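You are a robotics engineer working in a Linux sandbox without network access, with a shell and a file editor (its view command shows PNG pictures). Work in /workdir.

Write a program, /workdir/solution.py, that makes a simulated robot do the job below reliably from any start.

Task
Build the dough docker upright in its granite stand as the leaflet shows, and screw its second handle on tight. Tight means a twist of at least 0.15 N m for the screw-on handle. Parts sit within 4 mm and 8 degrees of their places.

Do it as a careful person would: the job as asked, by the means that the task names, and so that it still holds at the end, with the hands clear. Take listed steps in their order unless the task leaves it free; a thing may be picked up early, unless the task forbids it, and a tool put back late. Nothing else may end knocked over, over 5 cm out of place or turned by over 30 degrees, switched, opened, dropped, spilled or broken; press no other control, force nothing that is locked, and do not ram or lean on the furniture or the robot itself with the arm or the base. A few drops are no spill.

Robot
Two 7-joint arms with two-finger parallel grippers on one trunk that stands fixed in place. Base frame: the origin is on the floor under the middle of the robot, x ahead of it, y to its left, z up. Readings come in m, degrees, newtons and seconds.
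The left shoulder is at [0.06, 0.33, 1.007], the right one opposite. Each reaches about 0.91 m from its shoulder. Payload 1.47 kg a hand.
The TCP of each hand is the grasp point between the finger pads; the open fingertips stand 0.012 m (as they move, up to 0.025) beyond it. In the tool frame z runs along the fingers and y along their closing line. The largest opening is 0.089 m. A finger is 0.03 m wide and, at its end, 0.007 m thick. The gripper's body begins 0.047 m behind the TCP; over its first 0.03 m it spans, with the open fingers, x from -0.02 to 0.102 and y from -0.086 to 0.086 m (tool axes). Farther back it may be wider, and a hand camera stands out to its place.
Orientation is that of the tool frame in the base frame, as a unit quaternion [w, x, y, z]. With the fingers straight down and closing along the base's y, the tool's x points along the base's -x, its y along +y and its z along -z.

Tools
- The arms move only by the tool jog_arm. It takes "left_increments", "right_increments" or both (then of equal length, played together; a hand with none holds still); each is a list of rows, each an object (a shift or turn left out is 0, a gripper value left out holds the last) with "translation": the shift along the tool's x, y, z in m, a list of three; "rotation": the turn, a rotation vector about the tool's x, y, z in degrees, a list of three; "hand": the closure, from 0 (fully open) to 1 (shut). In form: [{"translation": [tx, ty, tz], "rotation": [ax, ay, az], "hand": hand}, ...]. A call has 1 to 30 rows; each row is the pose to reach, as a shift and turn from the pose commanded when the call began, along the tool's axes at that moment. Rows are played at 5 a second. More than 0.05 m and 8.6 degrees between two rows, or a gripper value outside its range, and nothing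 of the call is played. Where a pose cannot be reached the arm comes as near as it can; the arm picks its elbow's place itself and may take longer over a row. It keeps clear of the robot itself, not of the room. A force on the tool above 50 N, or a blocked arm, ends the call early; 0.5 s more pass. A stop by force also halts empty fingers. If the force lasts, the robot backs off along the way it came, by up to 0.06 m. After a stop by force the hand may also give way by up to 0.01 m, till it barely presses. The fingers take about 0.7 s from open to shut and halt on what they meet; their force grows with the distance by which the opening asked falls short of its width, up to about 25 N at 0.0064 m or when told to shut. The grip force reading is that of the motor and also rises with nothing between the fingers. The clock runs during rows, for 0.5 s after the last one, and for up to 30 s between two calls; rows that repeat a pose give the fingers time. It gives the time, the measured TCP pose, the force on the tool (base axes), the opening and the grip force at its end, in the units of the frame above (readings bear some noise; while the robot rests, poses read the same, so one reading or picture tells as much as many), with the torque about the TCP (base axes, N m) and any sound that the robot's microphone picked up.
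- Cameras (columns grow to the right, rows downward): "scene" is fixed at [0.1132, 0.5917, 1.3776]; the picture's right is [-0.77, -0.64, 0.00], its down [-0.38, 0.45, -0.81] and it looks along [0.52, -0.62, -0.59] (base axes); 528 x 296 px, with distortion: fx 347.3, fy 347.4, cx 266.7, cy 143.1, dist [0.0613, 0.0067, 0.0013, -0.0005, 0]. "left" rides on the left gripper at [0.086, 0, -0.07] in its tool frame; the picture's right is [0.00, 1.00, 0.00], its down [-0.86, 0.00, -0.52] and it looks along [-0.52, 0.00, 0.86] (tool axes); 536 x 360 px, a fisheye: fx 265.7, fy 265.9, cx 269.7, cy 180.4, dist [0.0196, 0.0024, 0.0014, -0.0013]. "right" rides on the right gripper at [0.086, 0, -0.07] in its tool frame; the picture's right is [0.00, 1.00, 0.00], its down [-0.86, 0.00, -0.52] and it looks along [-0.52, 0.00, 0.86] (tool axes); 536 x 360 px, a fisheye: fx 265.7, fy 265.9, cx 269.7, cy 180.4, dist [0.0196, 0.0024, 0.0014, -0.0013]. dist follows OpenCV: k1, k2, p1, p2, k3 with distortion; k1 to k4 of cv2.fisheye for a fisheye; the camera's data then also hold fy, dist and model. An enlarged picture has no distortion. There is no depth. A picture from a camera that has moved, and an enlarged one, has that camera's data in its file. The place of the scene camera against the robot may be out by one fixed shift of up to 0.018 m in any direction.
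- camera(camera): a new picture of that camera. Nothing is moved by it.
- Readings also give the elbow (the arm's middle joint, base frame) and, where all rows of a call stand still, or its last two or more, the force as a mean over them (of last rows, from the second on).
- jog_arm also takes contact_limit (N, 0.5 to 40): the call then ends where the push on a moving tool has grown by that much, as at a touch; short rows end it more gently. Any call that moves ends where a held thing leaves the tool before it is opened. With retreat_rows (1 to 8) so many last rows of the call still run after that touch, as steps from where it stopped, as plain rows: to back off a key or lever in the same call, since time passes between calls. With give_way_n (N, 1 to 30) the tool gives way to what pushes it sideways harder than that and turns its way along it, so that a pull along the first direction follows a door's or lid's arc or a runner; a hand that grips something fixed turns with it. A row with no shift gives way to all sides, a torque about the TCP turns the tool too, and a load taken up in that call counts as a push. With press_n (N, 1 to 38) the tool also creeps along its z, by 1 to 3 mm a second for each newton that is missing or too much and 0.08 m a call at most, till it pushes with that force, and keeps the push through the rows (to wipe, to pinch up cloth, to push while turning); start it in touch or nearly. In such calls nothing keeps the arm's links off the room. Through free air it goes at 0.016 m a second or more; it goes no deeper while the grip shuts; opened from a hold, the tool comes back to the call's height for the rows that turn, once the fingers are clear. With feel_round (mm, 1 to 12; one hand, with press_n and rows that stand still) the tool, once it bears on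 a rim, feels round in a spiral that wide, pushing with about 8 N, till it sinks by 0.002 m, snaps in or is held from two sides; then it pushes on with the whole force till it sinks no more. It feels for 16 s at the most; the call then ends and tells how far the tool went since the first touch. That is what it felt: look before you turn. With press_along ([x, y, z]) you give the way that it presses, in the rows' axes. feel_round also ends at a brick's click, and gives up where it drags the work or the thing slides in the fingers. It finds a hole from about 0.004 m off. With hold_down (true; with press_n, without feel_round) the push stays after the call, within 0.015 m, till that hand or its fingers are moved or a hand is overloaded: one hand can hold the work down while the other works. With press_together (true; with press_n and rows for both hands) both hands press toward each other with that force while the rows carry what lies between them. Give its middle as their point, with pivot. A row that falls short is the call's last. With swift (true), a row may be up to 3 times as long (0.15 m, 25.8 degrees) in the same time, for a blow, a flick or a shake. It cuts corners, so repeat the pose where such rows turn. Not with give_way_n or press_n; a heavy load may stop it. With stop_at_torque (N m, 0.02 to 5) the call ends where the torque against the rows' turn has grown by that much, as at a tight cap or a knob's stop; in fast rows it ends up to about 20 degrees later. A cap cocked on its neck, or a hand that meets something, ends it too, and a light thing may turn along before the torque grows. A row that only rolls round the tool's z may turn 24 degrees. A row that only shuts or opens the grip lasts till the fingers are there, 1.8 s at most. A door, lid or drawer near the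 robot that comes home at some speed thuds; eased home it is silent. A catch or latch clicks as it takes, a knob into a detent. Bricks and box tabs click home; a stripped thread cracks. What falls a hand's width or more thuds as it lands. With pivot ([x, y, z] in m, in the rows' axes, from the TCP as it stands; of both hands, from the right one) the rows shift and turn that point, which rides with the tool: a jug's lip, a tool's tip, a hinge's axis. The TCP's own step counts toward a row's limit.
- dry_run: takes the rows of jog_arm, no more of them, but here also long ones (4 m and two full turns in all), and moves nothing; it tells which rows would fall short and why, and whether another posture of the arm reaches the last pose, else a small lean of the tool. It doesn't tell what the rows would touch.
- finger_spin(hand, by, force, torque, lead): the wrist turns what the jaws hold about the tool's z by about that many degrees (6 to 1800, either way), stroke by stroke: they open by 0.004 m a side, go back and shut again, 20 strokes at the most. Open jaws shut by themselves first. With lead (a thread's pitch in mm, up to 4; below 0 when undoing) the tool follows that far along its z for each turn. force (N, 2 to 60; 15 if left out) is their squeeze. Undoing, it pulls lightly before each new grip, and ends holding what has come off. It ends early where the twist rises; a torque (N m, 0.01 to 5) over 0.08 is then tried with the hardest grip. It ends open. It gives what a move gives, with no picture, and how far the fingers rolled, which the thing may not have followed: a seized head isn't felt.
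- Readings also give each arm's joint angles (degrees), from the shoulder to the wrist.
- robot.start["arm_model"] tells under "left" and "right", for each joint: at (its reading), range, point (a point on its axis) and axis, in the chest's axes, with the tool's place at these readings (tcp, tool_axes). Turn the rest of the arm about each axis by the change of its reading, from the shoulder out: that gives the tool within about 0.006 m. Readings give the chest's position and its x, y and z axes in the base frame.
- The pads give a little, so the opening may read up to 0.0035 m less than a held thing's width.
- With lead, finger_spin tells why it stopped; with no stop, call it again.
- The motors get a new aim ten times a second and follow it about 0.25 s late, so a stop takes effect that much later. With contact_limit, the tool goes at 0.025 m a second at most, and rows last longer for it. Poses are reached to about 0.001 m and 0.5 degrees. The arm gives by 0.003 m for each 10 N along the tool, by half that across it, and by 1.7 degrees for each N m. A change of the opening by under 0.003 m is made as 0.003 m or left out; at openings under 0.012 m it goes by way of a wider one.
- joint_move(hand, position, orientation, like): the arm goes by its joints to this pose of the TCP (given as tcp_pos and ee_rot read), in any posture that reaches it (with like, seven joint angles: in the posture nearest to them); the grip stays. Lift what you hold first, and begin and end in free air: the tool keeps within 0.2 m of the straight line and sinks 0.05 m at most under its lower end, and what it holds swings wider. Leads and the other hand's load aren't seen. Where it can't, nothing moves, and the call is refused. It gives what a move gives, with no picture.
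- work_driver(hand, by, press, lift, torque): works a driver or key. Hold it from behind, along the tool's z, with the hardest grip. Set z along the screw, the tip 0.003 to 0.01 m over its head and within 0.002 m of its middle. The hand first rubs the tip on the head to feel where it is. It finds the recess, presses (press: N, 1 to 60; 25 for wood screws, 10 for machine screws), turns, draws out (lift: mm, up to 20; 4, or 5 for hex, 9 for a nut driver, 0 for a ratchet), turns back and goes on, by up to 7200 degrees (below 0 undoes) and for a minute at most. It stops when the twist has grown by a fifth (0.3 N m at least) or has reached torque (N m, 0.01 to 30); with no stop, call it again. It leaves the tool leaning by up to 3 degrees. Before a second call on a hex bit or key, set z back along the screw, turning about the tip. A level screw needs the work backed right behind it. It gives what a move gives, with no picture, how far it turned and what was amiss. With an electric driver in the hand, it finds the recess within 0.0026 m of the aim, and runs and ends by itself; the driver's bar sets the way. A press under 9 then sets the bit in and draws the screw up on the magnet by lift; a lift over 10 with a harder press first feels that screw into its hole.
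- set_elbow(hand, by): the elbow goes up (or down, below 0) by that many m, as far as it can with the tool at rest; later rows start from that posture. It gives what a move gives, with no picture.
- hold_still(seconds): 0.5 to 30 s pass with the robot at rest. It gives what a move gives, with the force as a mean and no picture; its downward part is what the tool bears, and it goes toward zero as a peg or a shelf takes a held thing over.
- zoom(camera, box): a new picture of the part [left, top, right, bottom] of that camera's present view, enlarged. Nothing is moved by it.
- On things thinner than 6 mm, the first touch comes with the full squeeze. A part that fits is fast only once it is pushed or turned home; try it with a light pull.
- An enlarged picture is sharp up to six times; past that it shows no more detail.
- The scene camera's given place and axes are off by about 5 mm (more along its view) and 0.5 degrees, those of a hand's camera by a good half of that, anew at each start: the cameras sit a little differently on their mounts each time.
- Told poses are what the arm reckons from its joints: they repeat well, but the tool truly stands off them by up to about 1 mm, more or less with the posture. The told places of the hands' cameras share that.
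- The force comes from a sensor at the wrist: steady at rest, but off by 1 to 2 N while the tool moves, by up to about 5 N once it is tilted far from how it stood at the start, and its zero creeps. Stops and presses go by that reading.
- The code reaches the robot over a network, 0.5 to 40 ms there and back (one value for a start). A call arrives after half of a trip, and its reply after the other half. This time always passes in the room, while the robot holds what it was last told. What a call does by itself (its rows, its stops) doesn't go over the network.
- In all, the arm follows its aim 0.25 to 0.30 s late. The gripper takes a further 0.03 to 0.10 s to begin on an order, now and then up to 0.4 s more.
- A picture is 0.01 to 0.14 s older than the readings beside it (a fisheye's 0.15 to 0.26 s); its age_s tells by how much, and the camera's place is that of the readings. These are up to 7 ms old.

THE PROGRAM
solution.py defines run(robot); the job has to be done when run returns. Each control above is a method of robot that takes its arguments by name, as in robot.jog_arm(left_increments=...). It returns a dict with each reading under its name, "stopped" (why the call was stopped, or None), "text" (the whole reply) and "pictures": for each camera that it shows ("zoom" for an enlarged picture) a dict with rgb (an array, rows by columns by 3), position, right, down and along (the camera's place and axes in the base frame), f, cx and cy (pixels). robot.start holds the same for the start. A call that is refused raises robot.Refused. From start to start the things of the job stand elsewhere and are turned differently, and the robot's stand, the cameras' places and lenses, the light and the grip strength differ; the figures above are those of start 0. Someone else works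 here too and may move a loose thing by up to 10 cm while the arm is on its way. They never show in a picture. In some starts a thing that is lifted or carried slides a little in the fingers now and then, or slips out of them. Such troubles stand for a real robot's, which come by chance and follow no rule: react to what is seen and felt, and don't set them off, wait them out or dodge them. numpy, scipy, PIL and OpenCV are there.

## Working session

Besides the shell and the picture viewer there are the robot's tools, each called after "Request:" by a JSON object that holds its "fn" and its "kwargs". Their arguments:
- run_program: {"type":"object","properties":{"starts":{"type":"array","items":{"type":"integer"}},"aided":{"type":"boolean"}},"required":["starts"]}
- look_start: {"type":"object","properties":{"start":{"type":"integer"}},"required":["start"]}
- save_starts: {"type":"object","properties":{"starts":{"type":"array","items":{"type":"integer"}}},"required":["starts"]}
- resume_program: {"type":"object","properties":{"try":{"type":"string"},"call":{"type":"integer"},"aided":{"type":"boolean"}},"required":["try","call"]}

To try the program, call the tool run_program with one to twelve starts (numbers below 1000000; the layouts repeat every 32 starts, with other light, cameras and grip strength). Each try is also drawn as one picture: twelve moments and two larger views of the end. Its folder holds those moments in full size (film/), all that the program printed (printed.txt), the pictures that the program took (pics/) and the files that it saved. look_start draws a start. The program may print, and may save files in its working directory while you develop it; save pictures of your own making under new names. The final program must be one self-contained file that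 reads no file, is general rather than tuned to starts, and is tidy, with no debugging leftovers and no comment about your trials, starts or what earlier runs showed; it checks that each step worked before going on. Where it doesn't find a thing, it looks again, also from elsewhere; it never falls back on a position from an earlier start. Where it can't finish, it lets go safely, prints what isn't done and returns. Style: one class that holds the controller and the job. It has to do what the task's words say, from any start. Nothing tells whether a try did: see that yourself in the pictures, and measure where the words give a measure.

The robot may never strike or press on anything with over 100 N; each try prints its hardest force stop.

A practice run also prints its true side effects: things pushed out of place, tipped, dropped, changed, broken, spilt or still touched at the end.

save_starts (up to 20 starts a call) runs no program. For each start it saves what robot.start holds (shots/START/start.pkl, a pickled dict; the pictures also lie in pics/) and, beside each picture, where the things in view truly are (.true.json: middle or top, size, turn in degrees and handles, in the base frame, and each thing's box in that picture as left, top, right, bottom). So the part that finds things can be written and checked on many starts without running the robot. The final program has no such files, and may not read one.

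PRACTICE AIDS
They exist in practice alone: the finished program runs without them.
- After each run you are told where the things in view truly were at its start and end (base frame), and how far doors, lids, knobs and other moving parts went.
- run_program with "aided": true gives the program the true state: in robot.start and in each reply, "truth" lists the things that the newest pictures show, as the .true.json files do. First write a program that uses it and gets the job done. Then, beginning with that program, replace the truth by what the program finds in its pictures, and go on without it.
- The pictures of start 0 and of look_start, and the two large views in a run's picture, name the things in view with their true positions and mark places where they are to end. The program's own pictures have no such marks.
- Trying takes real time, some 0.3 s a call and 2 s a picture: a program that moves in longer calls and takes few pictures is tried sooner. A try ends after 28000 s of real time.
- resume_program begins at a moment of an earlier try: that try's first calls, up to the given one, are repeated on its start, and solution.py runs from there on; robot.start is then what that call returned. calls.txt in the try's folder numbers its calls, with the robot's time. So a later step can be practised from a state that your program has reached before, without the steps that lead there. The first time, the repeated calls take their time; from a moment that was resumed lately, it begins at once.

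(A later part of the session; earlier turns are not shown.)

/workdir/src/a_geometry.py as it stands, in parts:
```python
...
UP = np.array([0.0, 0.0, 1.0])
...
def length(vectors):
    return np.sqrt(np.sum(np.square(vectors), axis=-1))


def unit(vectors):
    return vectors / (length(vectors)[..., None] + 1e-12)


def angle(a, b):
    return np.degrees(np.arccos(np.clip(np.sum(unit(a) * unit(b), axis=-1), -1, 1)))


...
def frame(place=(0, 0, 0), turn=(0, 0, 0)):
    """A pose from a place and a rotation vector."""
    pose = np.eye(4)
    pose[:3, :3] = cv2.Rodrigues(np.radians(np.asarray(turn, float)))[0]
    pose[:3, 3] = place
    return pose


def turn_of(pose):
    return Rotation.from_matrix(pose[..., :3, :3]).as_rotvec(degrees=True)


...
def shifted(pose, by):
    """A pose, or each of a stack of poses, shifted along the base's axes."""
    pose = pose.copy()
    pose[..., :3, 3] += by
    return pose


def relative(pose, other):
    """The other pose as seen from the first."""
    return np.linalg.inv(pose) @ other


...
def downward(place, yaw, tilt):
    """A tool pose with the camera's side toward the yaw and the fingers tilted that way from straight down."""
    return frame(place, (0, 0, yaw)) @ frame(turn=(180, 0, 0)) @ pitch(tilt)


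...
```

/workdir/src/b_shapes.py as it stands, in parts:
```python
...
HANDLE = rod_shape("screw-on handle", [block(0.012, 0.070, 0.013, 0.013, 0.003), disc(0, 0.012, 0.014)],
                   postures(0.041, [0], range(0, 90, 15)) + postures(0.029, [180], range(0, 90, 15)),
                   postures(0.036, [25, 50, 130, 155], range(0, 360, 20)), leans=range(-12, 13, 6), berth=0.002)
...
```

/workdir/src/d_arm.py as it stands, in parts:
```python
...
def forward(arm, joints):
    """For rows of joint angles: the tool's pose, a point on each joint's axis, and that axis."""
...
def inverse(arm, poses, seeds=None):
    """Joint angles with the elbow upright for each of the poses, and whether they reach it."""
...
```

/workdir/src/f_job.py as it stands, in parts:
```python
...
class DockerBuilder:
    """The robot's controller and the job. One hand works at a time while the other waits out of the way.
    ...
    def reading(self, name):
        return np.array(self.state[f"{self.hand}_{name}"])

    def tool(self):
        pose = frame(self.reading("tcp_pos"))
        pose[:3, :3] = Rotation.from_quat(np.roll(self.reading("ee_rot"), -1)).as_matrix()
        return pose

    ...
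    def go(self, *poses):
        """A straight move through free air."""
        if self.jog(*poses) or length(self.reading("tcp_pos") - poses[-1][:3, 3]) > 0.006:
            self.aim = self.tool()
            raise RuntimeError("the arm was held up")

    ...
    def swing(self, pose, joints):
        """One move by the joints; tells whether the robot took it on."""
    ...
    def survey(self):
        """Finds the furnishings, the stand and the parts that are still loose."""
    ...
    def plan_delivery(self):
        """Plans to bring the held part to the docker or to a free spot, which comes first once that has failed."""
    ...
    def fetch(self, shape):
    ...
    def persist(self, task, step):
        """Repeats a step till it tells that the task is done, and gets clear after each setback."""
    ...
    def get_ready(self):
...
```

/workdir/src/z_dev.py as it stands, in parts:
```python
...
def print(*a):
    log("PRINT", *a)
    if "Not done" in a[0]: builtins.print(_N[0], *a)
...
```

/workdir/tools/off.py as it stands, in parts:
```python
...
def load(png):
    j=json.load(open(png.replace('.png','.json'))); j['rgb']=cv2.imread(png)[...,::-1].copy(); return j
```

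```bash
cd /workdir; cat src/c_vision.py
```

```text
# ------------------------------------------------------------------------------------------------ seeing
FAINTLY_SEEN = 0.3
CLEARLY_SEEN = 0.42
SURELY_SEEN = 0.47


def view_of(picture, pose):
    """A picture with its camera at a pose."""
    view = Record(rgb=picture["rgb"].astype(np.float32), pose=pose, maps={},
                  clear=np.zeros(picture["rgb"].shape[:2], np.float32),
                  focal=np.float32([picture["f"], picture.get("fy", picture["f"])]),
                  centre=np.float32([picture["cx"], picture["cy"]]) - 0.5,
                  dist=picture["dist"] if picture.get("model") == "fisheye" else None)
    view.clear[4:-4, 4:-4] = 1
    return view


def masked(view, balls):
    """A view without what some balls cover."""
    view = Record(**{**vars(view), "clear": view.clear.copy(), "maps": {}})
    for ball in balls:
        if angle(ball[:3] - view.pose[:3, 3], view.pose[:3, 2]) < 60:
            outline = project(view, ball[:3] + circle(ball[3] + 2 * MM, 0)[:, :3] @ view.pose[:3, :3].T)
            cv2.fillConvexPoly(view.clear, outline.astype(np.int32), 0)
    return view


def project(view, points, shifts=None):
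    """The pixels of points in the base frame; with shifts, those of the points at each of the shifts."""
    x, y, z = np.moveaxis((points - view.pose[:3, 3]) @ view.pose[:3, :3], -1, 0)
    if shifts is not None:
        x, y, z = np.float32([x, y, z])[:, None] + np.float32(shifts @ view.pose[:3, :3]).T[..., None]
    if view.dist is None:
        stretch = 1 / np.maximum(z, 1e-3)
    else:
        off_axis = np.sqrt(x * x + y * y) + 1e-9
        a, (k1, k2, k3, k4) = np.arctan2(off_axis, z), view.dist
        aa = a * a
        stretch = a * (1 + aa * (k1 + aa * (k2 + aa * (k3 + aa * k4)))) / off_axis
    return np.stack([x * stretch * view.focal[0] + view.centre[0], y * stretch * view.focal[1] + view.centre[1]], -1)


def sample(image, pixels):
    """An image's values at any array of pixels; zero outside it."""
    flat = pixels.reshape(-1, 2).astype(np.float32)
    padded = np.concatenate([flat, np.zeros((512 - len(flat) % 512, 2), np.float32)]).reshape(-1, 512, 2)
    values = cv2.remap(image, padded, None, cv2.INTER_LINEAR)
    return values.reshape(-1, *image.shape[2:])[:len(flat)].reshape(pixels.shape[:-1] + image.shape[2:])


def contrast(view, pixels, normals, blur=1):
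    """How much more the colour changes across the given directions than along them, and what is in sight."""
    if blur not in view.maps:
        smooth = cv2.GaussianBlur(view.rgb, (0, 0), blur)
        gx, gy = (cv2.Sobel(smooth, cv2.CV_32F, d, 1 - d) * (blur / 8) for d in (1, 0))
        view.maps[blur] = np.dstack([(gx * gx - gy * gy).sum(2), 2 * (gx * gy).sum(2), 1 + 0 * gx[..., 0]])
        view.maps[blur] *= view.clear[..., None]
    slope = sample(view.maps[blur], pixels)
    nx, ny = normals[..., 0], normals[..., 1]
    return np.sqrt(np.maximum(slope[..., 0] * (nx * nx - ny * ny) + slope[..., 1] * 2 * nx * ny, 0)), slope[..., 2]


def redness(view, points, shifts):
    """How far the colour at the points leans from grey or pale wood to brown or red, and what is in sight."""
    if "redness" not in view.maps:
        tint = np.log(cv2.GaussianBlur(view.rgb, (0, 0), 1) + 8) @ np.float32([1, -1.5, 0.5])
        view.maps["redness"] = np.dstack([tint * view.clear, view.clear])
    return sample(view.maps["redness"], project(view, points, shifts))


def visible_edges(shape, eye, most):
    """At most so many points on the edges of a shape that an eye (in the shape's frame) sees, evenly spread."""
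    core, along, out, radius = np.split(shape.curves, [3, 6, 9], axis=1)
    across = unit(np.cross(along, eye - core))
    facing = np.sum(across * out, axis=1, keepdims=True)
    grazed = np.c_[core + radius * np.sign(facing) * across, along][np.abs(facing[:, 0]) > 0.707]
    rows = np.vstack([shape.edges, grazed])
    run = np.cumsum(length(np.cross(rows[:, 3:], unit(eye - rows[:, :3]))))
    rows = rows[np.searchsorted(run, np.linspace(0.5, run[-1] - 0.5, min(most, int(run[-1]))))]
    if shape.outlined:
        steps = np.array([1.5, 3, 6, 10, 15, 21, 28, 38, 50, 65, 85])[:, None, None] * MM
        rows = rows[distance_outside(shape.solids, rows[:, :3] + unit(eye - rows[:, :3]) * steps).min(0) > -0.35 * MM]
    return rows


def drawn_edges(view, shape, pose, most=400):
    """A shape's visible edges in a view: own-frame points, pixels, normals, and pixels a metre."""
    rows = visible_edges(shape, (view.pose[:3, 3] - pose[:3, 3]) @ pose[:3, :3], most)
    points = apply(pose, np.array([rows[:, :3], rows[:, :3] + rows[:, 3:] * 1e-4]))
    pixels, further = project(view, points)
    scale = view.focal[0] / length(points[0] - view.pose[:3, 3]).mean()
    return rows[:, :3], pixels, unit(further - pixels)[:, ::-1] * [-1, 1], scale


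def telling(views, shape, pose):
    """Those of the views in which a shape could be told at a pose."""
    return [view for view in views if angle(view.pose[:3, 3] - pose[:3, 3], pose[:3, 2]) < shape.blindness]


def nearest_edges(view, pixels, normals, reach):
    """For each pixel: how far along its normal the likeliest edge lies, and how distinct that is."""
    steps = np.arange(-np.ceil(reach), np.ceil(reach) + 1)
    found = contrast(view, pixels[:, None] + normals[:, None] * steps[:, None], normals[:, None])[0]
    before, here, after = found[:, :-2], found[:, 1:-1], found[:, 2:]
    worth = here / (here + 6) * ((here >= before) & (here > after)) * np.exp(-(steps[1:-1] / reach) ** 2)
    best = (np.arange(len(pixels)), worth.argmax(1))
    fraction = 0.5 * (after - before)[best] / np.maximum((2 * here - before - after)[best], 1e-6)
    return steps[1:-1][best[1]] + np.clip(fraction, -0.5, 0.5), (here / (here + 3) * (worth > 0))[best]


def nudged(pose, middle, change):
    """The pose shifted and turned about the shape's middle, in base axes."""
    about = apply(pose, middle)
    return frame(about + change[:3], change[3:]) @ shifted(pose, -about)


def fit(views, shape, start, slack, reach):
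    """Lay a shape's edges on those in the views; slack is the spread allowed to its three shifts and three turns.

    Returns the thing with its pose, and the share of its edges that were found as its support."""
    change, slack, support = np.zeros(6), np.array(slack, float), 0.0
    probes = np.diag([1e-4] * 3 + [0.1] * 3)
    for shrink in (1, 0.8, 0.6, 0.45, 0.3, 0.2, 0.1, 0):
        pose = nudged(start, shape.middle, change)
        varied = np.array([nudged(start, shape.middle, change + p) for p in probes])
        rows, marks = [], []
        for view in telling(views, shape, pose):
            points, pixels, normals, scale = drawn_edges(view, shape, pose)
            seen = sample(view.clear, pixels) > 0.5
            if seen.sum() < min(35, len(seen) / 4):
                continue
            points, pixels, normals = points[seen], pixels[seen], normals[seen]
            width, noise = max(2.5, 0.7 * MM * scale, reach * shrink * scale), max(0.7, 0.2 * MM * scale)
            offset, distinct = nearest_edges(view, pixels, normals, width)
            moves = ((project(view, apply(varied, points)) - pixels) * normals).sum(-1).T / probes.diagonal()
            rows.append(np.c_[moves / noise, offset / noise, distinct, 0 * offset + 0.4 * width / noise])
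            marks.append(distinct * np.exp(-0.5 * (offset / (1.5 * noise)) ** 2))
        if not rows:
            return Record(shape=shape, pose=start, support=0.0)
        rows, step = np.vstack(rows), np.zeros(6)
        moves, (offset, distinct, spread) = rows[:, :6], rows[:, 6:].T
        for _ in range(3):
            weight = 0.3 * distinct ** 2 / (1 + ((offset - moves @ step) / spread) ** 2) ** 2
            step = np.linalg.solve(moves.T * weight @ moves + np.diag(slack ** -2),
                                   moves.T * weight @ offset - change / slack ** 2)
        change, support = change + step, float(np.concatenate(marks).mean())
    return Record(shape=shape, pose=nudged(start, shape.middle, change), support=support)


def match(views, shape, pose, shifts, step):
    """How well a shape's edges match the views at each of the shifts, which lie a step apart."""
    marks, counts = np.zeros(len(shifts)), np.full(len(shifts), 15.0)
    for view in telling(views, shape, pose):
        points, _, normals, scale = drawn_edges(view, shape, pose, 71)
        pixels = project(view, apply(pose, points), shifts)
        found, seen = contrast(view, pixels, np.float32(normals), int(np.clip(round(0.5 * step * scale), 1, 8)))
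        marks += (found / (found + 8)).sum(1)
        counts += seen.sum(1)
    return marks / counts


def best_fit(views, shape, poses, shifts, step, slack, tries=3):
    """The best fit that starts from the first or a well matching one of the poses, at one of the shifts."""
    marks = np.array([match(views, shape, pose, shifts, step) for pose in poses])
    starts = [shifted(poses[i], shifts[marks[i].argmax()]) for i in {0, *np.argsort(-marks.max(1))[:tries]}]
    return max((fit(views, shape, start, slack, 1.5 * step) for start in starts), key=lambda thing: thing.support)


def around(reach, step):
    """Level shifts up to the reach."""
    return grid(*[np.linspace(-reach, reach, 2 * round(reach / step) + 1)] * 2, [0])


def middle_of(thing):
    return apply(thing.pose, thing.shape.middle)


def bulk(parts):
    """A ball round the thickest piece of each part."""
    return [np.r_[middle_of(part), part.shape.solids[0][2]] for part in parts]


def has_tint(views, shape, pose, shifts):
    """Whether some view shows a colour round a shape's middle that could be its own, at each of the shifts."""
    points = apply(pose, shape.middle + circle(0.009, 0, 6)[:, :3])
    tint, seen = np.moveaxis([redness(view, points, shifts) for view in views], -1, 0)
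    return np.sum((tint > shape.tint[0]) & (tint < shape.tint[1]) & (seen > 0.5), axis=2).max(0) >= 4


def best_views(views, place, count=3):
    """The views that show a place largest and unhidden."""
    def worth(view):
        way = place - view.pose[:3, 3]
        seen = sample(view.clear, project(view, place + around(0.02, 0.02))).mean()
        return seen * (unit(way) @ view.pose[:3, 2]) / length(way)
    return sorted(views, key=worth)[-count:]


def likely_places(views, shape, rests, places, count):
    """Those of the places where a shape matches best in one of its rests, well apart from each other."""
    tiles = np.floor(places[:, :2] / (30 * shape.step)) @ [1000, 1]
    marks = np.zeros(len(places))
    for tile in np.unique(tiles):
        inside = np.flatnonzero(tiles == tile)
        centre = places[inside].mean(0)
        near = best_views(views, centre)
        for pose in shifted(np.array(rests), centre):
            some = inside[has_tint(near, shape, pose, places[inside] - centre)]
            if len(some):
                marks[some] = np.maximum(marks[some], match(near, shape, pose, places[some] - centre, shape.step))
    found = []
    while len(found) < count and marks.any():
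        found.append(places[marks.argmax()])
        marks[length(places - found[-1]) < 7 * shape.step] = 0
    return found


def distinct(things, count):
    """The surest few of some finds of one shape, without those that lie on a surer one."""
    kept = []
    for thing in sorted(things, key=lambda thing: -thing.support):
        apart = 1.6 * max(thing.shape.solids[0][2], thing.shape.middle[2])
        if thing.support > FAINTLY_SEEN and all(length(middle_of(thing) - middle_of(other)) > apart for other in kept):
            kept.append(thing)
    return kept[:count]


def find(views, shape, low, high, count, others=(), fallen=False):
    """Up to count things of a shape between two corners of the table, the surest first, apart from the others.

    A fallen one may lie in any of its rests, and on top of things."""
    places = grid(np.arange(low[0], high[0], shape.step), np.arange(low[1], high[1], shape.step), [0])
    places[:, 2] = np.minimum(floor_under(others, places), 1 if fallen else BOARD_TOP)
    places = places[clearance(others, np.c_[places + UP * 0.006, np.zeros(len(places))][:, None]) > 0]
    rests, plain = (shape.rests, None) if fallen else (shape.rests[:shape.usual], shape.plain)
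    return distinct([best_fit(best_views(views, place), shape, [shifted(rest, place) for rest in rests],
                              around(2 * shape.step, shape.step), shape.step, shape.slack)
                     for place in likely_places(views, shape, rests[:plain], places, count + 7)], count)


def guesses(part):
    """The poses that a roughly placed part may truly have, but for a level shift."""
    shape = part.shape
    return [part.pose @ frame(shape.middle, (x, y, 0)) @ spin(roll) @ frame(-shape.middle)
            for x, y, roll in sorted(grid(shape.leans, shape.leans, shape.rolls), key=length)]


def settled(views, thing, things):
    """A part fitted anew as resting on what is under it: upright or leaning, and a rod with one side down.

    The lean of a small ring is hard to see, so that is taken from where it lies."""
    shape, pose, sway = thing.shape, thing.pose, 3
    if shape in (SPACER, COLLAR):
        rests = [fit(views, shape, ring_rest(thing, things, outward), (0.003, 0.003, 2e-5, 0.3, 0.3, 3), 0.003)
                 for outward in (-0.002, 0.002)]
        rest = max(rests, key=lambda rest: rest.support)
        if rest.support > 0.75 * thing.support:
            return rest
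    elif angle(pose[:3, 2], UP) < (6 if shape is WHEEL else 15):
        pose, sway = frame(middle_of(thing), (0, 0, heading(pose[:3, 0]))) @ frame(-shape.middle), 0.01
    elif shape is not WHEEL:
        pose = pose @ spin((heading(UP @ pose[:3, :3]) + 45) % 90 - 45)
    balls = carried(pose, shape.balls)
    gap = np.min(balls[:, 2] - balls[:, 3] - floor_under(things, balls[:, :3], 0.004))
    if abs(gap) > 0.009:
        return thing
    sight = middle_of(thing) - views[-1].pose[:3, 3]
    return best_fit(views, shape, [shifted(pose, -gap * sight / sight[2])], around(0.006, MM), MM,
                    (0.003, 0.003, 1e-5, sway, sway, 3))


def level_fit(views, thing, reach):
    """The stand, or a part on it, fitted anew at its height and within a reach of its place."""
    poses = [thing.pose @ spin(roll) for roll in thing.shape.rolls]
    return best_fit(views, thing.shape, poses, around(reach, MM), MM, LEVEL)


def in_fingers(views, part, tool):
    """A held part fitted anew. That it has slid between the pads, or even swung, takes a clearly better fit."""
    rolls = (0, -7, 7, 15) if part.shape is WHEEL else (0,)
    shifts = grid(np.arange(-6, 7) * MM, [0], np.arange(-6, 7) * MM) @ tool[:3, :3].T
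    best = fit(views, part.shape, part.pose, (0.002, 0.002, 0.001, 2, 2, 4), 0.002)
    for swings, margin, least in (((0,), 0.13, SURELY_SEEN), ((-7, 7, -14, 14, -21, 21), 0.25, FAINTLY_SEEN)):
        poses = [tool @ pitch(swing) @ relative(tool, part.pose) @ spin(roll) for swing, roll in grid(swings, rolls)]
        other = best_fit(views, part.shape, poses, shifts, MM, (0.002, 0.002, 0.002, 4, 4, 4))
        best = other if other.support > max(best.support + margin, least) else best
    return best


def scene_in(views, built, wanted):
    """The furnishings, the stand and the wanted parts."""
    def one(shape, low, high):
        found = find(views, shape, low, high, 1)
        if not found:
            raise RuntimeError(f"the {shape.name} isn't to be seen")
        return found[0]

    stand = one(STAND, (0.4, -0.35), (0.9, 0.35))
    y = stand.pose[1, 3]
    boards = [one(BOARD, (0.4, y + low), (0.85, y + high)) for low, high in ((-0.5, -0.12), (0.12, 0.5))]
    near, right = boards[0].pose[:2, 3] - (0.16, 0.13)
    wall = best_fit(views, WALL, [frame((near + 0.2, right - 0.5, TABLE_TOP))],
                    grid([0], np.arange(-0.26, -0.07, 0.003), [0]), 0.003, (*LEVEL[:5], 0.1))
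    low, high = (near - 0.03, wall.pose[1, 3] + 0.505), (near + 0.55, boards[1].pose[1, 3] + 0.3)
    fixtures = [wall, one(LEAFLET, (near + 0.3, y - 0.3), (near + 0.65, y + 0.3)),
                *find(views, HOLDER, (near, right), (near + 0.32, right + 0.26), 1, boards)]
    docker = on_stand(stand, built)
    views = [masked(view, bulk(docker)) for view in views]
    fixed, parts = [*boards, *fixtures, stand, *docker], []
    for shape in (SPACER, AXLE, HANDLE, WHEEL, COLLAR):
        count = sum(other is shape for other in wanted)
        parts += find(views, shape, low, high, count, fixed + parts) if count else []
    return [Record(shape=TABLE, pose=rise(TABLE_TOP)), *boards, *fixtures], stand, parts
```

```bash
cd /workdir; cat tools/sh.py | head -20; grep -n "REFUSED" runs/024_start103/log.txt | cut -c1-330 | head -12; echo; cat runs/02[0-4]_start*/log.txt | grep REFUSED | sed 's/^[0-9]* //' | sed 's/[0-9.]\+/N/g' | cut -c1-300 | sort | uniq -c | sort -rn | head
```

```text
import sys,re,glob
# sh.py RUN.START from to [grep]
r,s=sys.argv[1].split('.'); a,b=int(sys.argv[2]),int(sys.argv[3]); n=0
for l in open(f'/workdir/runs/{int(r):03d}_start{s}/log.txt'):
    if l[0].isdigit(): n=int(l.split()[0])
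    if a<=n<=b and (len(sys.argv)<5 or re.search(sys.argv[4],l)):
        l=re.sub(r"\{'like[^}]*\} ","",l); l=re.sub(r" t [\d.]+ "," ",l); l=re.sub(r"\(\w+ hand\)","",l); l=re.sub(r" +"," ",l).replace(', ',',')
        print(l.rstrip()[:170])
607:409 joint_move REFUSED joint_move was refused: it found no way there; nothing moved
608:410 joint_move REFUSED joint_move was refused: it found no way there; nothing moved
609:411 joint_move REFUSED joint_move was refused: it found no way there; nothing moved
611:413 joint_move REFUSED joint_move was refused: it found no way there; nothing moved
613:415 joint_move REFUSED joint_move was refused: it found no way there; nothing moved
614:416 joint_move REFUSED joint_move was refused: it found no way there; nothing moved
618:418 joint_move REFUSED joint_move was refused: it found no way there; nothing moved
619:419 joint_move REFUSED joint_move was refused: it found no way there; nothing moved
621:421 joint_move REFUSED joint_move was refused: it found no way there; nothing moved
622:422 joint_move REFUSED joint_move was refused: it found no way there; nothing moved
623:423 joint_move REFUSED joint_move was refused: it found no way there; nothing moved
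625:425 joint_move REFUSED joint_move was refused: it found no way there; nothing moved

    262 joint_move REFUSED joint_move was refused: it found no way there; nothing moved
```

```bash
cd /workdir; cat tools/t32.py; cat tools/t37.py | head -40; cat tools/t40.py
```

```text
from lk import *
import re
def dev(arm,qa,qb):
    q=np.linspace(qa,qb,41); T=forward(arm,q)[0]; p=T[:,:3,3]
    a,b=p[0],p[-1]; u=unit(b-a); s=np.clip((p-a)@u,0,length(b-a)); d=length(p-a-s[:,None]*u).max()
    d2=length(p-np.linspace(a,b,41)).max()
    return d,d2,min(a[2],b[2])-p[:,2].min(),p[:,0].min()
rows=[]
for d in sorted(glob.glob('/workdir/runs/02[0-3]_start*')):
    s=int(d.split('start')[-1])
    try: st=pickle.load(open(f'/workdir/shots/{s%32}/start.pkl','rb'))
    except Exception: continue
    arms={h[0]:arm_of(st['arm_model'][h],frame(st['chest position'])) for h in ('left','right')}
    last={}; goal=None; hand=None
    for l in open(d+'/log.txt'):
        m=re.match(r"(\d+) (\w+) ([lr]) (\{.*?\}) t .* q (\[.*?\]) w",l)
        if m:
            h=m[3]; q=np.array(eval(m[5]),float); hand=h
            if m[2]=='joint_move' and h in last:
                rows.append((d[-11:],m[1],'ok',last[h],q,*dev(arms[h],last[h],q)))
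            last[h]=q
        m=re.search(r"plan_delivery.* q \[(.*?)\]",l)
        if m: goal=np.array([float(x) for x in m[1].split()])
        if 'REFUSED' in l and goal is not None:
            rows.append((d[-11:],l.split()[0],'REF',last[hand],goal,*dev(arms[hand],last[hand],goal)))
for r in rows:
    if r[2]=='REF' or r[3][5]*r[4][5]<0 or r[5]>0.16: print(r[0],r[1],r[2],r[3].astype(int).tolist(),r[4].astype(int).tolist(),np.round(r[5:],3))
from lk import *
st=pickle.load(open('/workdir/shots/6/start.pkl','rb')); arm=arm_of(st['arm_model']['right'],frame(st['chest position']))
for far,high,tilt in ((0.66,0.02,95),(0.66,0.02,80),(0.62,0.02,90),(0.7,0.0,95)):
    P=np.array([frame(arm.points[0],(0,0,y))@downward((far,0,high),0,tilt) for y in (5,45)])
    q,ok=inverse(arm,P); print(far,high,tilt,q.round(),ok,P[:,:3,3].round(3),strain(q))
import glob,re,collections
C=collections.defaultdict(collections.Counter); per=collections.defaultdict(list)
for d in sorted(glob.glob('/workdir/runs/02[0234]_start*')):
    if d.endswith('024_start110'): continue
    cur=None
    for l in open(d+'/log.txt'):
        m=re.search(r"plan_pick (.*?) w \S+ (\w+) cost \S+ tilt (\d+) at \[(.*?)\]",l)
        if m: cur=(m[1][:6],int(m[3]),m[4].split()[-1][:6]) if m[1][0] in 'srd' or 1 else None; done=False
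        if cur and not done:
            o='slip' if 'left the fingers' in l and 'PRINT' in l else 'noclose' if "didn't close" in l else 'ok' if '========' in l else None
            if o:
                key=cur if cur[0]=='spiked' else (cur[0],); C[key][o]+=1; done=True
                if o=='slip': per[d[-12:]].append(cur[0][:2]+str(cur[1]))
for k in sorted(C,key=str): print(k,dict(C[k]))
print(dict(per))
```

```bash
cd /workdir; sed -n 590,650p runs/024_start103/log.txt | sed 's/joint_move was refused: it found no way there; nothing moved//' | cut -c1-220
```

```text
398 hold_still r {} t 777.0 [0.7313, -0.2244, 0.8903] q [9, 34, 0, 86, -4, 44, 12] w 0.0888 F [0.71, 0.09, -0.65] Tz 0.02 
399 zoom right {'box': [200, 127, 335, 262]}
    best_fit screw-on handle [ 0.722  -0.2226  0.757 ] sup 0.75 tilt 84.2 hd -129.5 
    settled screw-on handle [ 0.7221 -0.2215  0.7572] sup 0.64 tilt 83.5 hd 145.4 
  > plan_pick screw-on handle w 0.026 left cost 3.46 tilt 40 at [-0.0153  0.      0.0632] cpu 1.6
400 joint_move r {'like': [-6.67, -26.37, -0.0, 121.61, 1.83, 69.87, -7.08]} t 782.4 [0.46, -0.3691, 1.1204] q [-6, -26, 0, 122, 2, 70, -7] w 0.0888 F [1.1, 0.3, -0.8] Tz -0.01 
401 joint_move l {'like': [44.9, 59.64, 0.0, 64.02, -53.02, 28.25, -108.6]} t 786.6 [0.6566, -0.2069, 0.8191] q [45, 60, 0, 64, -53, 29, -109] w 0.0888 F [1.3, 1.1, 1.9] Tz -0.11 
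402 hold_still l {} t 787.6 [0.6563, -0.2078, 0.8191] q [45, 60, 0, 64, -53, 29, -109] w 0.0888 F [1.47, 0.75, 1.96] Tz -0.1 
403 zoom left {'box': [214, 111, 321, 218]}
    best_fit screw-on handle [ 0.7233 -0.2212  0.7559] sup 0.75 tilt 84.9 hd -126.4 
    settled screw-on handle [ 0.7215 -0.2221  0.7569] sup 0.44 tilt 85.1 hd -172.6 
404 jog_arm l {'n': 1, 'hand': 0.48} t 789.0 [0.6564, -0.2075, 0.819] q [44, 60, 0, 64, -53, 28, -109] w 0.046 F [1.4, 0.4, 2.2] Tz -0.06 
405 jog_arm l {'n': 2} t 789.9 [0.6746, -0.2121, 0.7961] q [44, 66, 0, 56, -54, 27, -109] w 0.046 F [1.0, 0.5, 2.1] Tz -0.07 
406 jog_arm l {'contact_limit': 5, 'n': 8} t 792.1 [0.6958, -0.2155, 0.7745] q [43, 76, 2, 43, -51, 30, -115] w 0.046 F [1.3, 0.9, 2.0] Tz -0.11 
407 jog_arm l {'n': 1, 'hand': 0.85} t 793.2 [0.6953, -0.2162, 0.7751] q [43, 76, 2, 43, -51, 30, -115] w 0.026 F [0.9, 0.5, 2.8] Tz -0.11 
408 jog_arm l {'n': 2} t 794.2 [0.6807, -0.2121, 0.8321] q [43, 64, 2, 56, -52, 30, -114] w 0.026 F [1.7, 0.6, 1.5] Tz -0.08 
  > plan_delivery final True cost 0.28 place [0.5316 0.0744 0.9585] q [ 17. -17.   0. 135.  44.  39. -73.] cpu 0.3
409 joint_move REFUSED 
410 joint_move REFUSED 
411 joint_move REFUSED 
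412 joint_move l {'like': [44.68, 56.31, 0.0, 57.03, -42.28, 34.19, -122.28]} t 805.2 [0.6809, -0.2119, 0.9098] q [44, 56, 1, 57, -44, 34, -121] w 0.026 F [1.6, 0.9, 1.4] Tz -0.12 
413 joint_move REFUSED 
414 joint_move l {'like': [48.87, 40.6, 0.0, 59.45, -35.16, 47.01, -130.1]} t 808.8 [0.6307, -0.2104, 1.0669] q [48, 40, 2, 60, -37, 47, -129] w 0.026 F [1.2, 0.5, 0.9] Tz -0.08 
415 joint_move REFUSED 
416 joint_move REFUSED 
PRINT screw-on handle: no free way for the arm
417 jog_arm l {'n': 2} t 812.6 [0.6309, -0.2117, 1.1202] q [48, 43, 3, 48, -34, 56, -135] w 0.026 F [1.3, 0.7, 1.7] Tz -0.09 
  > plan_delivery final True cost 0.31 place [0.5316 0.0744 0.9585] q [ 17. -17.   0. 135.  44.  39. -73.] cpu 0.2
418 joint_move REFUSED 
419 joint_move REFUSED 
420 joint_move l {'like': [50.17, 34.08, 0.0, 52.75, -27.96, 62.79, -140.88]} t 820.6 [0.5976, -0.1775, 1.1628] q [50, 34, 1, 53, -28, 63, -140] w 0.026 F [1.9, 0.9, 0.4] Tz -0.1 
421 joint_move REFUSED 
422 joint_move REFUSED 
423 joint_move REFUSED 
424 joint_move l {'like': [51.29, 48.22, -0.0, 30.0, -25.43, 84.87, -150.83]} t 828.4 [0.5857, -0.1619, 1.1187] q [51, 48, 1, 30, -26, 85, -151] w 0.026 F [0.6, 0.5, 1.2] Tz -0.03 
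425 joint_move REFUSED 
PRINT screw-on handle: no free way for the arm
426 jog_arm l {'n': 1} t 829.2 [0.5858, -0.162, 1.1199] q [51, 49, 1, 29, -26, 86, -151] w 0.026 F [0.9, 0.3, 1.0] Tz 0.0 
  > plan_delivery final True cost 0.91 place [0.5316 0.0744 0.9585] q [ 17. -17.   0. 135.  44.  39. -73.] cpu 0.2
427 joint_move REFUSED 
428 joint_move REFUSED 
429 joint_move REFUSED 
430 joint_move REFUSED 
431 joint_move REFUSED 
432 joint_move REFUSED 
PRINT screw-on handle: no free way for the arm
433 jog_arm l {'n': 1} t 842.4 [0.5858, -0.1619, 1.1202] q [51, 49, 1, 28, -26, 86, -151] w 0.026 F [0.6, 0.1, 0.7] Tz 0.0 
  > plan_delivery final True cost 0.69 place [0.5316 0.0744 0.9585] q [ 39. -18.   0. 137. -43.  36.  69.] cpu 0.3
434 joint_move REFUSED 
435 joint_move REFUSED 
436 joint_move REFUSED 
437 joint_move REFUSED 
438 joint_move REFUSED 
439 joint_move REFUSED 
PRINT screw-on handle: no free way for the arm
440 jog_arm l {'n': 1} t 857.3 [0.5858, -0.1619, 1.1202] q [51, 49, 1, 28, -26, 86, -151] w 0.026 F [0.8, 0.3, 0.9] Tz -0.01 
  > plan_delivery final True cost 0.56 place [0.5316 0.0744 0.9585] q [ 39. -18.   0. 137. -43.  36.  69.] cpu 0.3
441 joint_move REFUSED 
442 joint_move REFUSED 
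443 joint_move REFUSED 
444 joint_move REFUSED 
```

```bash
cd /workdir; ls runs/024_start103; grep -n "^409\|^410\|^412\|^413 " runs/024_start103/calls.txt | cut -c1-400; for d in runs/02[0-4]_start*; do n=$(grep -c REFUSED $d/log.txt); [ $n -gt 0 ] && echo $d $n $(grep REFUSED $d/log.txt | head -3 | cut -d' ' -f1); done
```

```text
calls.txt
clock.txt
film
film.png
log.txt
looks.pkl
pics
printed.txt
solution.py
409:409 805.2 s joint_move
410:410 808.8 s joint_move
412:412 820.6 s joint_move
413:413 828.4 s joint_move
runs/021_start41 2 45 47
runs/021_start45 1 1134
runs/022_start64 2 394 396
runs/022_start65 2 456 458
runs/023_start70 24 45 47 49
runs/023_start71 2 449 451
runs/024_start102 4 45 46 47
runs/024_start103 186 409 410 411
runs/024_start105 15 524 526 527
runs/024_start110 11 1784 1785 1787
runs/024_start47 8 458 459 461
runs/024_start70 4 45 46 47
runs/024_start98 1 430
```

```bash
cd /workdir; tail -22 runs/024_start103/log.txt | sed 's/joint_move was refused: it found no way there; nothing moved//' | cut -c1-200; for x in 22.64:392:398 22.65:454:460 23.71:447:453 24.47:456:470 24.98:428:433 24.105:522:545; do IFS=: read r a b <<< "$x"; echo == $r; python tools/sh.py $r $a $b 'joint_move|plan_deliv|jog' | sed 's/joint_move was refused: it found no way there; nothing moved//; s/ w 0.*//' | cut -c1-120; done
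```

```text
617 joint_move REFUSED 
618 joint_move REFUSED 
619 joint_move REFUSED 
620 joint_move REFUSED 
621 joint_move REFUSED 
PRINT withdrawal: no free way for the arm
622 jog_arm l {'n': 1} t 1310.8 [0.5119, -0.0676, 0.9719] q [54, 63, -3, 22, -27, 118, -167] w 0.026 F [0.2, -0.8, -0.1] Tz 0.04 
  > plan_delivery final False cost 0.97 place [ 0.5277 -0.1475  0.748 ] q [ 53.  31.  -0. 101. -59.  37.  99.] cpu 0.6
623 joint_move REFUSED 
624 joint_move REFUSED 
625 joint_move REFUSED 
626 joint_move REFUSED 
627 joint_move REFUSED 
628 joint_move REFUSED 
PRINT withdrawal: no free way for the arm
629 jog_arm l {'n': 1} t 1329.7 [0.5119, -0.0675, 0.9719] q [54, 63, -3, 22, -27, 118, -167] w 0.026 F [0.2, -0.6, -0.1] Tz 0.04 
630 jog_arm l {'contact_limit': 3, 'n': 30} t 1336.2 [0.5117, -0.0679, 0.8517] q [49, 57, 6, 53, -30, 97, -154] w 0.026 F [-0.2, -0.6, 0.2] Tz -0.01 
631 jog_arm l {'contact_limit': 3, 'n': 30} t 1339.6 [0.5113, -0.0676, 0.8035] q [49, 60, 6, 55, -30, 92, -152] w 0.026 F [0.0, -0.3, 1.6] Tz 0.05 STOP stopped in row 14 (left hand): the force on the 
632 jog_arm l {'n': 1, 'hand': 0.48} t 1340.5 [0.5122, -0.0682, 0.8035] q [49, 60, 6, 55, -30, 93, -152] w 0.046 F [0.2, -0.6, 1.1] Tz 0.04 
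633 jog_arm l {'n': 2} t 1341.5 [0.5055, -0.1036, 0.8519] q [54, 74, 4, 22, -30, 110, -159] w 0.046 F [0.4, -0.7, 0.7] Tz 0.05 
634 joint_move l {'like': [-6.62, -26.38, -0.0, 121.62, 1.83, 69.86, -7.03]} t 1346.7 [0.46, 0.3706, 1.1201] q [-6, -26, -1, 122, 2, 70, -7] w 0.046 F [0.4, 0.1, 1.2] Tz 0.0 
  > persist ======== built 15 setbacks 3 withdrawal cpu 56.1
== 22.64
392 jog_arm l {'n': 1,'hand': 0.85} [0.5126,0.0329,0.7701] q [20,34,3,108,41,50,52]
393 jog_arm l {'n': 2} [0.5178,0.0435,0.8296] q [19,27,2,108,38,56,56]
 > plan_delivery final False cost 0.30 place [ 0.5052 -0.0601 0.74 ] q [ 51. 31. -0. 138. 24. -50. -5.] cpu 0.4
394 joint_move REFUSED 
PRINT screw-on handle: 
395 jog_arm l {'n': 3} [0.5175,0.0432,0.8891] q [19,21,1,106,36,63,61]
 > plan_delivery final False cost 0.30 place [ 0.5052 -0.0601 0.74 ] q [ 51. 31. -0. 138. 24. -50. -5.] cpu 0.4
396 joint_move REFUSED 
PRINT screw-on handle: 
397 jog_arm l {'n': 2} [0.5179,0.0431,0.9501] q [19,17,1,102,34,70,65]
 > plan_delivery final False cost 0.30 place [ 0.5052 -0.0601 0.74 ] q [ 51. 31. -0. 138. 24. -50. -5.] cpu 0.4
398 joint_move l [0.4907,-0.0518,0.8531] q [51,30,1,138,25,-50,-6]
== 22.65
454 jog_arm r {'n': 1,'hand': 0.85} [0.4457,0.021,0.7703] q [53,28,-1,118,-49,42,-58]
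455 jog_arm r {'n': 2} [0.4368,0.0268,0.8299] q [53,20,1,118,-44,48,-64]
 > plan_delivery final False cost 0.62 place [0.47 0.0455 0.74 ] q [ 55. 25. -0. 146. 27. -52. -5.] cpu 0.4
456 joint_move REFUSED 
PRINT screw-on handle: 
457 jog_arm r {'n': 2} [0.4365,0.0266,0.8895] q [52,14,3,117,-40,55,-70]
 > plan_delivery final False cost 0.62 place [0.47 0.0455 0.74 ] q [ 55. 25. -0. 146. 27. -52. -5.] cpu 0.4
458 joint_move REFUSED 
PRINT screw-on handle: 
459 jog_arm r {'n': 2} [0.4369,0.0261,0.9496] q [52,9,4,113,-37,62,-75]
 > plan_delivery final False cost 0.62 place [0.47 0.0455 0.74 ] q [ 55. 25. -0. 146. 27. -52. -5.] cpu 0.4
460 joint_move r [0.4555,0.0364,0.8645] q [54,26,1,146,27,-52,-5]
== 23.71
447 jog_arm r {'n': 2} [0.6834,-0.2482,0.8246] q [7,36,1,128,2,-39,-1]
 > plan_delivery final False cost 0.83 place [ 0.6551 -0.0439 0.74 ] q [15. 52. 0. 61. 30. 77. 66.] cpu 0.7
448 joint_move r [0.6334,-0.2472,0.9842] q [13,4,-2,140,10,-19,-6]
449 joint_move REFUSED 
PRINT screw-on handle: 
450 jog_arm r {'n': 2} [0.634,-0.2477,1.0438] q [-26,-4,40,135,33,-8,-26]
 > plan_delivery final False cost 0.83 place [ 0.6551 -0.0439 0.74 ] q [15. 52. 0. 61. 30. 77. 66.] cpu 0.8
451 joint_move REFUSED 
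PRINT screw-on handle: 
452 jog_arm r {'n': 2} [0.6331,-0.2468,1.1037] q [-33,-12,44,130,32,4,-23]
 > plan_delivery final False cost 0.83 place [ 0.6551 -0.0439 0.74 ] q [15. 52. 0. 61. 30. 77. 66.] cpu 0.8
453 joint_move r [0.6592,-0.0505,0.8565] q [15,52,1,61,29,77,66]
== 24.47
456 jog_arm l {'n': 1,'hand': 0.85} [0.5071,0.0828,0.7704] q [17,25,4,123,53,36,58]
457 jog_arm l {'n': 2} [0.507,0.0938,0.8299] q [17,16,1,124,47,43,65]
 > plan_delivery final False cost 0.09 place [0.5601 0.0051 0.74 ] q [ 36. 28. -0. 140. 7. -48. -2.] cpu 0.6
458 joint_move REFUSED 
459 joint_move REFUSED 
460 joint_move l [0.5067,0.0936,0.9091] q [18,8,0,122,40,51,74]
461 joint_move REFUSED 
462 joint_move REFUSED 
463 joint_move l [0.5069,0.0937,0.9898] q [17,2,-1,116,35,61,82]
464 joint_move REFUSED 
465 joint_move REFUSED 
466 jog_arm l {'n': 2} [0.5065,0.0937,1.0492] q [16,-1,-1,110,33,69,87]
 > plan_delivery final False cost 0.10 place [0.5601 0.0051 0.74 ] q [ 36. 28. -0. 140. 7. -48. -2.] cpu 0.3
467 joint_move REFUSED 
468 joint_move REFUSED 
469 joint_move l [0.5063,0.0943,1.1285] q [16,-1,-1,98,31,80,93]
470 joint_move l [0.5455,0.0133,0.8652] q [36,28,0,140,6,-48,-1]
== 24.98
428 jog_arm r {'n': 1,'hand': 0.85} [0.6951,-0.3669,0.7798] q [0,37,-2,104,-30,24,-117]
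429 jog_arm r {'n': 2} [0.6888,-0.3631,0.8374] q [-1,29,0,106,-27,30,-120]
 > plan_delivery final False cost 0.86 place [0.5905 0.076 0.74 ] q [ 43. 42. -0. 123. 15. -56. -4.] cpu 0.4
430 joint_move REFUSED 
431 joint_move r [0.4767,-0.1356,1.0871] q [22,-15,3,118,1,63,-1]
432 joint_move r [0.5737,0.0662,0.8626] q [43,42,0,123,15,-56,-4]
== 24.105
522 jog_arm r {'n': 1,'hand': 0.85} [0.5354,-0.0224,0.7713] q [37,28,-1,121,-99,23,-52]
523 jog_arm r {'n': 2} [0.5208,-0.023,0.8284] q [36,18,0,126,-88,24,-63]
 > plan_delivery final False cost 0.50 place [ 0.5699 -0.0238 0.74 ] q [ 32. 20. 0. 140. 3. -30. -1.] cpu 0.5
524 joint_move REFUSED 
525 joint_move r [0.5207,-0.0229,0.9082] q [35,7,3,128,-70,26,-82]
526 joint_move REFUSED 
527 joint_move REFUSED 
528 joint_move r [0.5206,-0.0225,0.988] q [34,-1,5,127,-54,32,-100]
529 joint_move REFUSED 
530 joint_move REFUSED 
531 joint_move r [0.5203,-0.0223,1.0674] q [35,-6,6,120,-42,40,-113]
532 joint_move REFUSED 
533 jog_arm r {'n': 2} [0.52,-0.0216,1.1199] q [36,-8,6,114,-37,47,-119]
 > plan_delivery final False cost 0.84 place [ 0.5699 -0.0238 0.74 ] q [ 32. 20. 0. 140. 3. -30. -1.] cpu 0.5
534 joint_move REFUSED 
535 joint_move REFUSED 
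536 joint_move r [0.5197,-0.021,1.1997] q [36,-7,6,102,-32,58,-126]
537 joint_move REFUSED 
538 joint_move REFUSED 
539 joint_move REFUSED 
540 joint_move r [0.5203,-0.0202,1.28] q [37,-3,8,84,-30,70,-133]
541 joint_move REFUSED 
542 jog_arm r {'n': 1} [0.5204,-0.0203,1.2797] q [37,-3,8,84,-30,70,-133]
 > plan_delivery final False cost 0.89 place [ 0.6099 -0.0638 0.74 ] q [ 21. 22. -0. 136. -14. -28. 7.] cpu 0.4
543 joint_move REFUSED 
544 joint_move r [0.5443,-0.0724,1.0298] q [32,-9,-1,141,20,-2,-20]
545 joint_move REFUSED 
```

```bash
cd /workdir; cat tools/build.py; cat tools/lk.py; python - <<'E'
import pickle,numpy as np
st=pickle.load(open('/workdir/shots/7/start.pkl','rb'))
print(st['arm_model']['left']['range'], st['chest position'])
E
```

```text
import glob,sys
fs=sorted(glob.glob('/workdir/src/[a-y]_*.py'))+(['/workdir/src/z_dev.py'] if 'dev' in sys.argv else [])+[a for a in sys.argv[1:] if a.endswith('.py')]
s=''.join(open(f).read() for f in fs)
compile(s,'solution.py','exec'); open('/workdir/solution.py','w').write(s); print(len(s.splitlines()),'lines')
from off import *
SH={s.name:s for s in (WHEEL,SPACER,COLLAR,HANDLE,AXLE,STAND,HOLDER,BOARD,LEAFLET,WALL,FINGERS)}
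def rundir(n,s=None): return sorted(glob.glob(f'/workdir/runs/{int(n):03d}_start{s if s is not None else "*"}'))[0]
def looks(d):
    L=pickle.load(open(d+'/looks.pkl','rb'))
    nums=[int(l.split()[0]) for l in open(d+'/log.txt') if len(l.split())>1 and l.split()[1] in('zoom','camera') and 'REFUSED' not in l]
    fs=[f for f in sorted(glob.glob(d+'/pics/*.png'),key=lambda f:int(f.split('/')[-1].split('_')[0])) if not f.split('/')[-1].startswith('000_')]
    m=dict(zip(nums[::-1],fs[::-1])) if len(fs)>=len(nums) else dict(zip(nums,fs))
    for l in L:
        for v in l['views']: v['file']=m.get(v['number'])
        l['n']=l['views'][-1]['number']
    return L
def vw(l): return [masked(view_of(load(v['file']),v['pose']),v['hiding']) for v in l['views']]
def things(l): return [Record(shape=SH[n],pose=p,support=s) for n,p,s in l['found']]
if __name__=='__main__':
    d=rundir(*sys.argv[1].split('.')); L=looks(d); want=[int(a) for a in sys.argv[2:] if a.isdigit()]; names=[a for a in sys.argv[2:] if not a.isdigit()]
    ims=[]
    for n in sorted({l['n'] for l in L}):
        ls=[l for l in L if l['n']==n]
        if want and n not in want: continue
        if names and not any(a in l['kind']+l['found'][0][0] for l in ls for a in names if l['kind']!='scene_in' or a=='scene'): continue
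        if any(l['kind']=='settled' for l in ls): ls=[l for l in ls if l['kind']=='settled']
        for v in vw(ls[0]):
            im=draw(v,[t for l in ls for t in things(l)],gamma=0.8); cv2.putText(im,f"{n} "+' '.join('%.2f'%t.support for l in ls for t in things(l)[:2]),(5,25),0,0.8,(0,255,255),2); ims.append(im)
    k=len(ims); tile(ims,min(k,3) if k<=6 else 4 if k<=12 else 5,size=None if k<=6 else 400 if k<=12 else 320)
[[-175.0, 175.0], [-116.0, 118.0], [-175.0, 175.0], [-3.0, 181.0], [-175.0, 175.0], [-95.0, 178.0], [-175.0, 175.0]] [0.0001, 0.0001, 1.0069]
```

```bash
cd /workdir; cat > tools/x_probe.py <<'E'

def _dev(arm,qa,qb):
    q=np.linspace(qa,qb,41); T=forward(arm,q)[0]; p=T[:,:3,3]
    a,b=p[0],p[-1]; u=unit(b-a); s=np.clip((p-a)@u,0,length(b-a)); d=length(p-a-s[:,None]*u).max()
    tilt=angle(T[:,:3,2],-UP)
    return "off %.3f sag %.3f tilt %.0f..%.0f max %.0f turn %.0f"%(d,min(a[2],b[2])-p[:,2].min(),tilt[0],tilt[-1],tilt.max(),length(turn_of(relative(T[0],T[-1]))))
def run(robot):
    b=DockerBuilder(robot); b.get_ready(); b.survey(); b.fetch(HANDLE)
    arm=b.arms[b.hand]; plan=b.plan_delivery()
    b.go(shifted(b.aim,0.15*UP))
    q0=b.reading("joint angles"); p0=b.tool()
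    shoulder=arm.points[0]; inward=-np.sign(shoulder[1])*np.array([-15,5,25,45])
    hubs=np.array([frame(shoulder,(0,0,yaw))@downward((far,0,high),0,tilt) for yaw in inward for far,high,tilt in ((0.46,0.08,15),(0.6,0.06,15))])
    qs=inverse(arm,hubs)[0]
    targets=[plan.joints]+[q0+(plan.joints-q0)*s for s in (0.75,0.5,0.25)]+list(qs)+[q0+(qs[0]-q0)*s for s in (0.75,0.5,0.25)]
    for d in (40,80,120): targets.append(q0+np.array([0,0,0,0,0,0,d*-np.sign(q0[6])]))
    for q in targets:
        ok=b.swing(forward(arm,q[None])[0][0],q)
        builtins.print(b.hand[0],q0.round().astype(int).tolist(),q.round().astype(int).tolist(),ok,_dev(arm,q0,q), b.reading("joint angles").round().astype(int).tolist() if ok else "")
        if ok and not b.swing(p0,q0):
            builtins.print("  back refused"); q1=b.reading("joint angles")
            for s in (0.25,0.5,0.75,1):
                qq=q1+(q0-q1)*s; builtins.print("   step",b.swing(forward(arm,qq[None])[0][0],qq))
E
python tools/build.py dev tools/x_probe.py
```

```text
1624 lines
```

Request:
{"fn": "run_program", "kwargs": {"starts": [103], "aided": true}}

```text
start 103: the program crashed; ended at 90 s after 39 calls; force stops 0; side effects: none; picture: runs/025_start103/film.png
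truly, at the start (base frame, m): granite stand middle [0.532, 0.075, 0.761], turned 90.0 degrees; docker axle middle [0.644, -0.143, 0.853], turned -45.0 degrees; spiked wheel middle [0.386, 0.246, 0.752], turned -177.0 degrees; red spacer middle [0.382, -0.271, 0.752], turned 143.0 degrees; spiked wheel middle [0.403, 0.356, 0.752], turned -122.0 degrees; red spacer middle [0.518, -0.187, 0.752], turned -16.0 degrees; spiked wheel middle [0.376, 0.478, 0.751], turned 104.0 degrees; red spacer middle [0.584, -0.163, 0.752], turned -34.0 degrees; spiked wheel middle [0.521, 0.23, 0.751], turned -44.0 degrees; red spacer middle [0.577, -0.251, 0.752], turned -4.0 degrees; spiked wheel middle [0.544, 0.332, 0.752], turned -134.0 degrees; red spacer middle [0.438, -0.341, 0.752], turned -180.0 degrees; spiked wheel middle [0.523, 0.481, 0.752], turned 3.0 degrees; red spacer middle [0.376, -0.189, 0.752], turned 87.0 degrees; spiked wheel middle [0.641, 0.318, 0.752], turned 151.0 degrees; steel collar middle [0.494, -0.402, 0.744], turned 151.0 degrees
truly, at the end (base frame, m): granite stand middle [0.532, 0.075, 0.761], turned 90.0 degrees; docker axle middle [0.633, -0.114, 0.853], turned -40.0 degrees; spiked wheel middle [0.386, 0.246, 0.752], turned -177.0 degrees; red spacer middle [0.379, -0.257, 0.752], turned 147.0 degrees; spiked wheel middle [0.403, 0.356, 0.752], turned -122.0 degrees; red spacer middle [0.509, -0.165, 0.752], turned -13.0 degrees; red spacer middle [0.575, -0.137, 0.752], turned -30.0 degrees; spiked wheel middle [0.521, 0.23, 0.751], turned -44.0 degrees; red spacer middle [0.572, -0.226, 0.752], turned -1.0 degrees; red spacer middle [0.439, -0.324, 0.752], turned -176.0 degrees; red spacer middle [0.368, -0.176, 0.752], turned 91.0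 degrees; spiked wheel middle [0.641, 0.318, 0.752], turned 151.0 degrees; steel collar middle [0.494, -0.402, 0.744], turned 151.0 degrees; screw-on handle middle [0.73, -0.195, 0.754], turned 72.0 degrees; parts board middle [0.53, -0.221, 0.759], turned -86.0 degrees; dough docker leaflet middle [0.84, 0.027, 0.873], turned -94.0 degrees
Traceback (most recent call last):
  File "solution.py", line 1609, in run
    b=DockerBuilder(robot); b.get_ready(); b.survey(); b.fetch(HANDLE)
                                                       ~~~~~~~^^^^^^^^
  File "solution.py", line 1284, in fetch
    raise RuntimeError("it has gone from its place")
RuntimeError: it has gone from its place
```

```bash
cd /workdir; python - <<'E'
s=open('tools/x_probe.py').read()
s=s.replace("b.survey(); b.fetch(HANDLE)","b.persist('x',lambda:(b.fetch(HANDLE),True))")
open('tools/x_probe.py','w').write(s)
E
python tools/build.py dev tools/x_probe.py
```

```text
1624 lines
```

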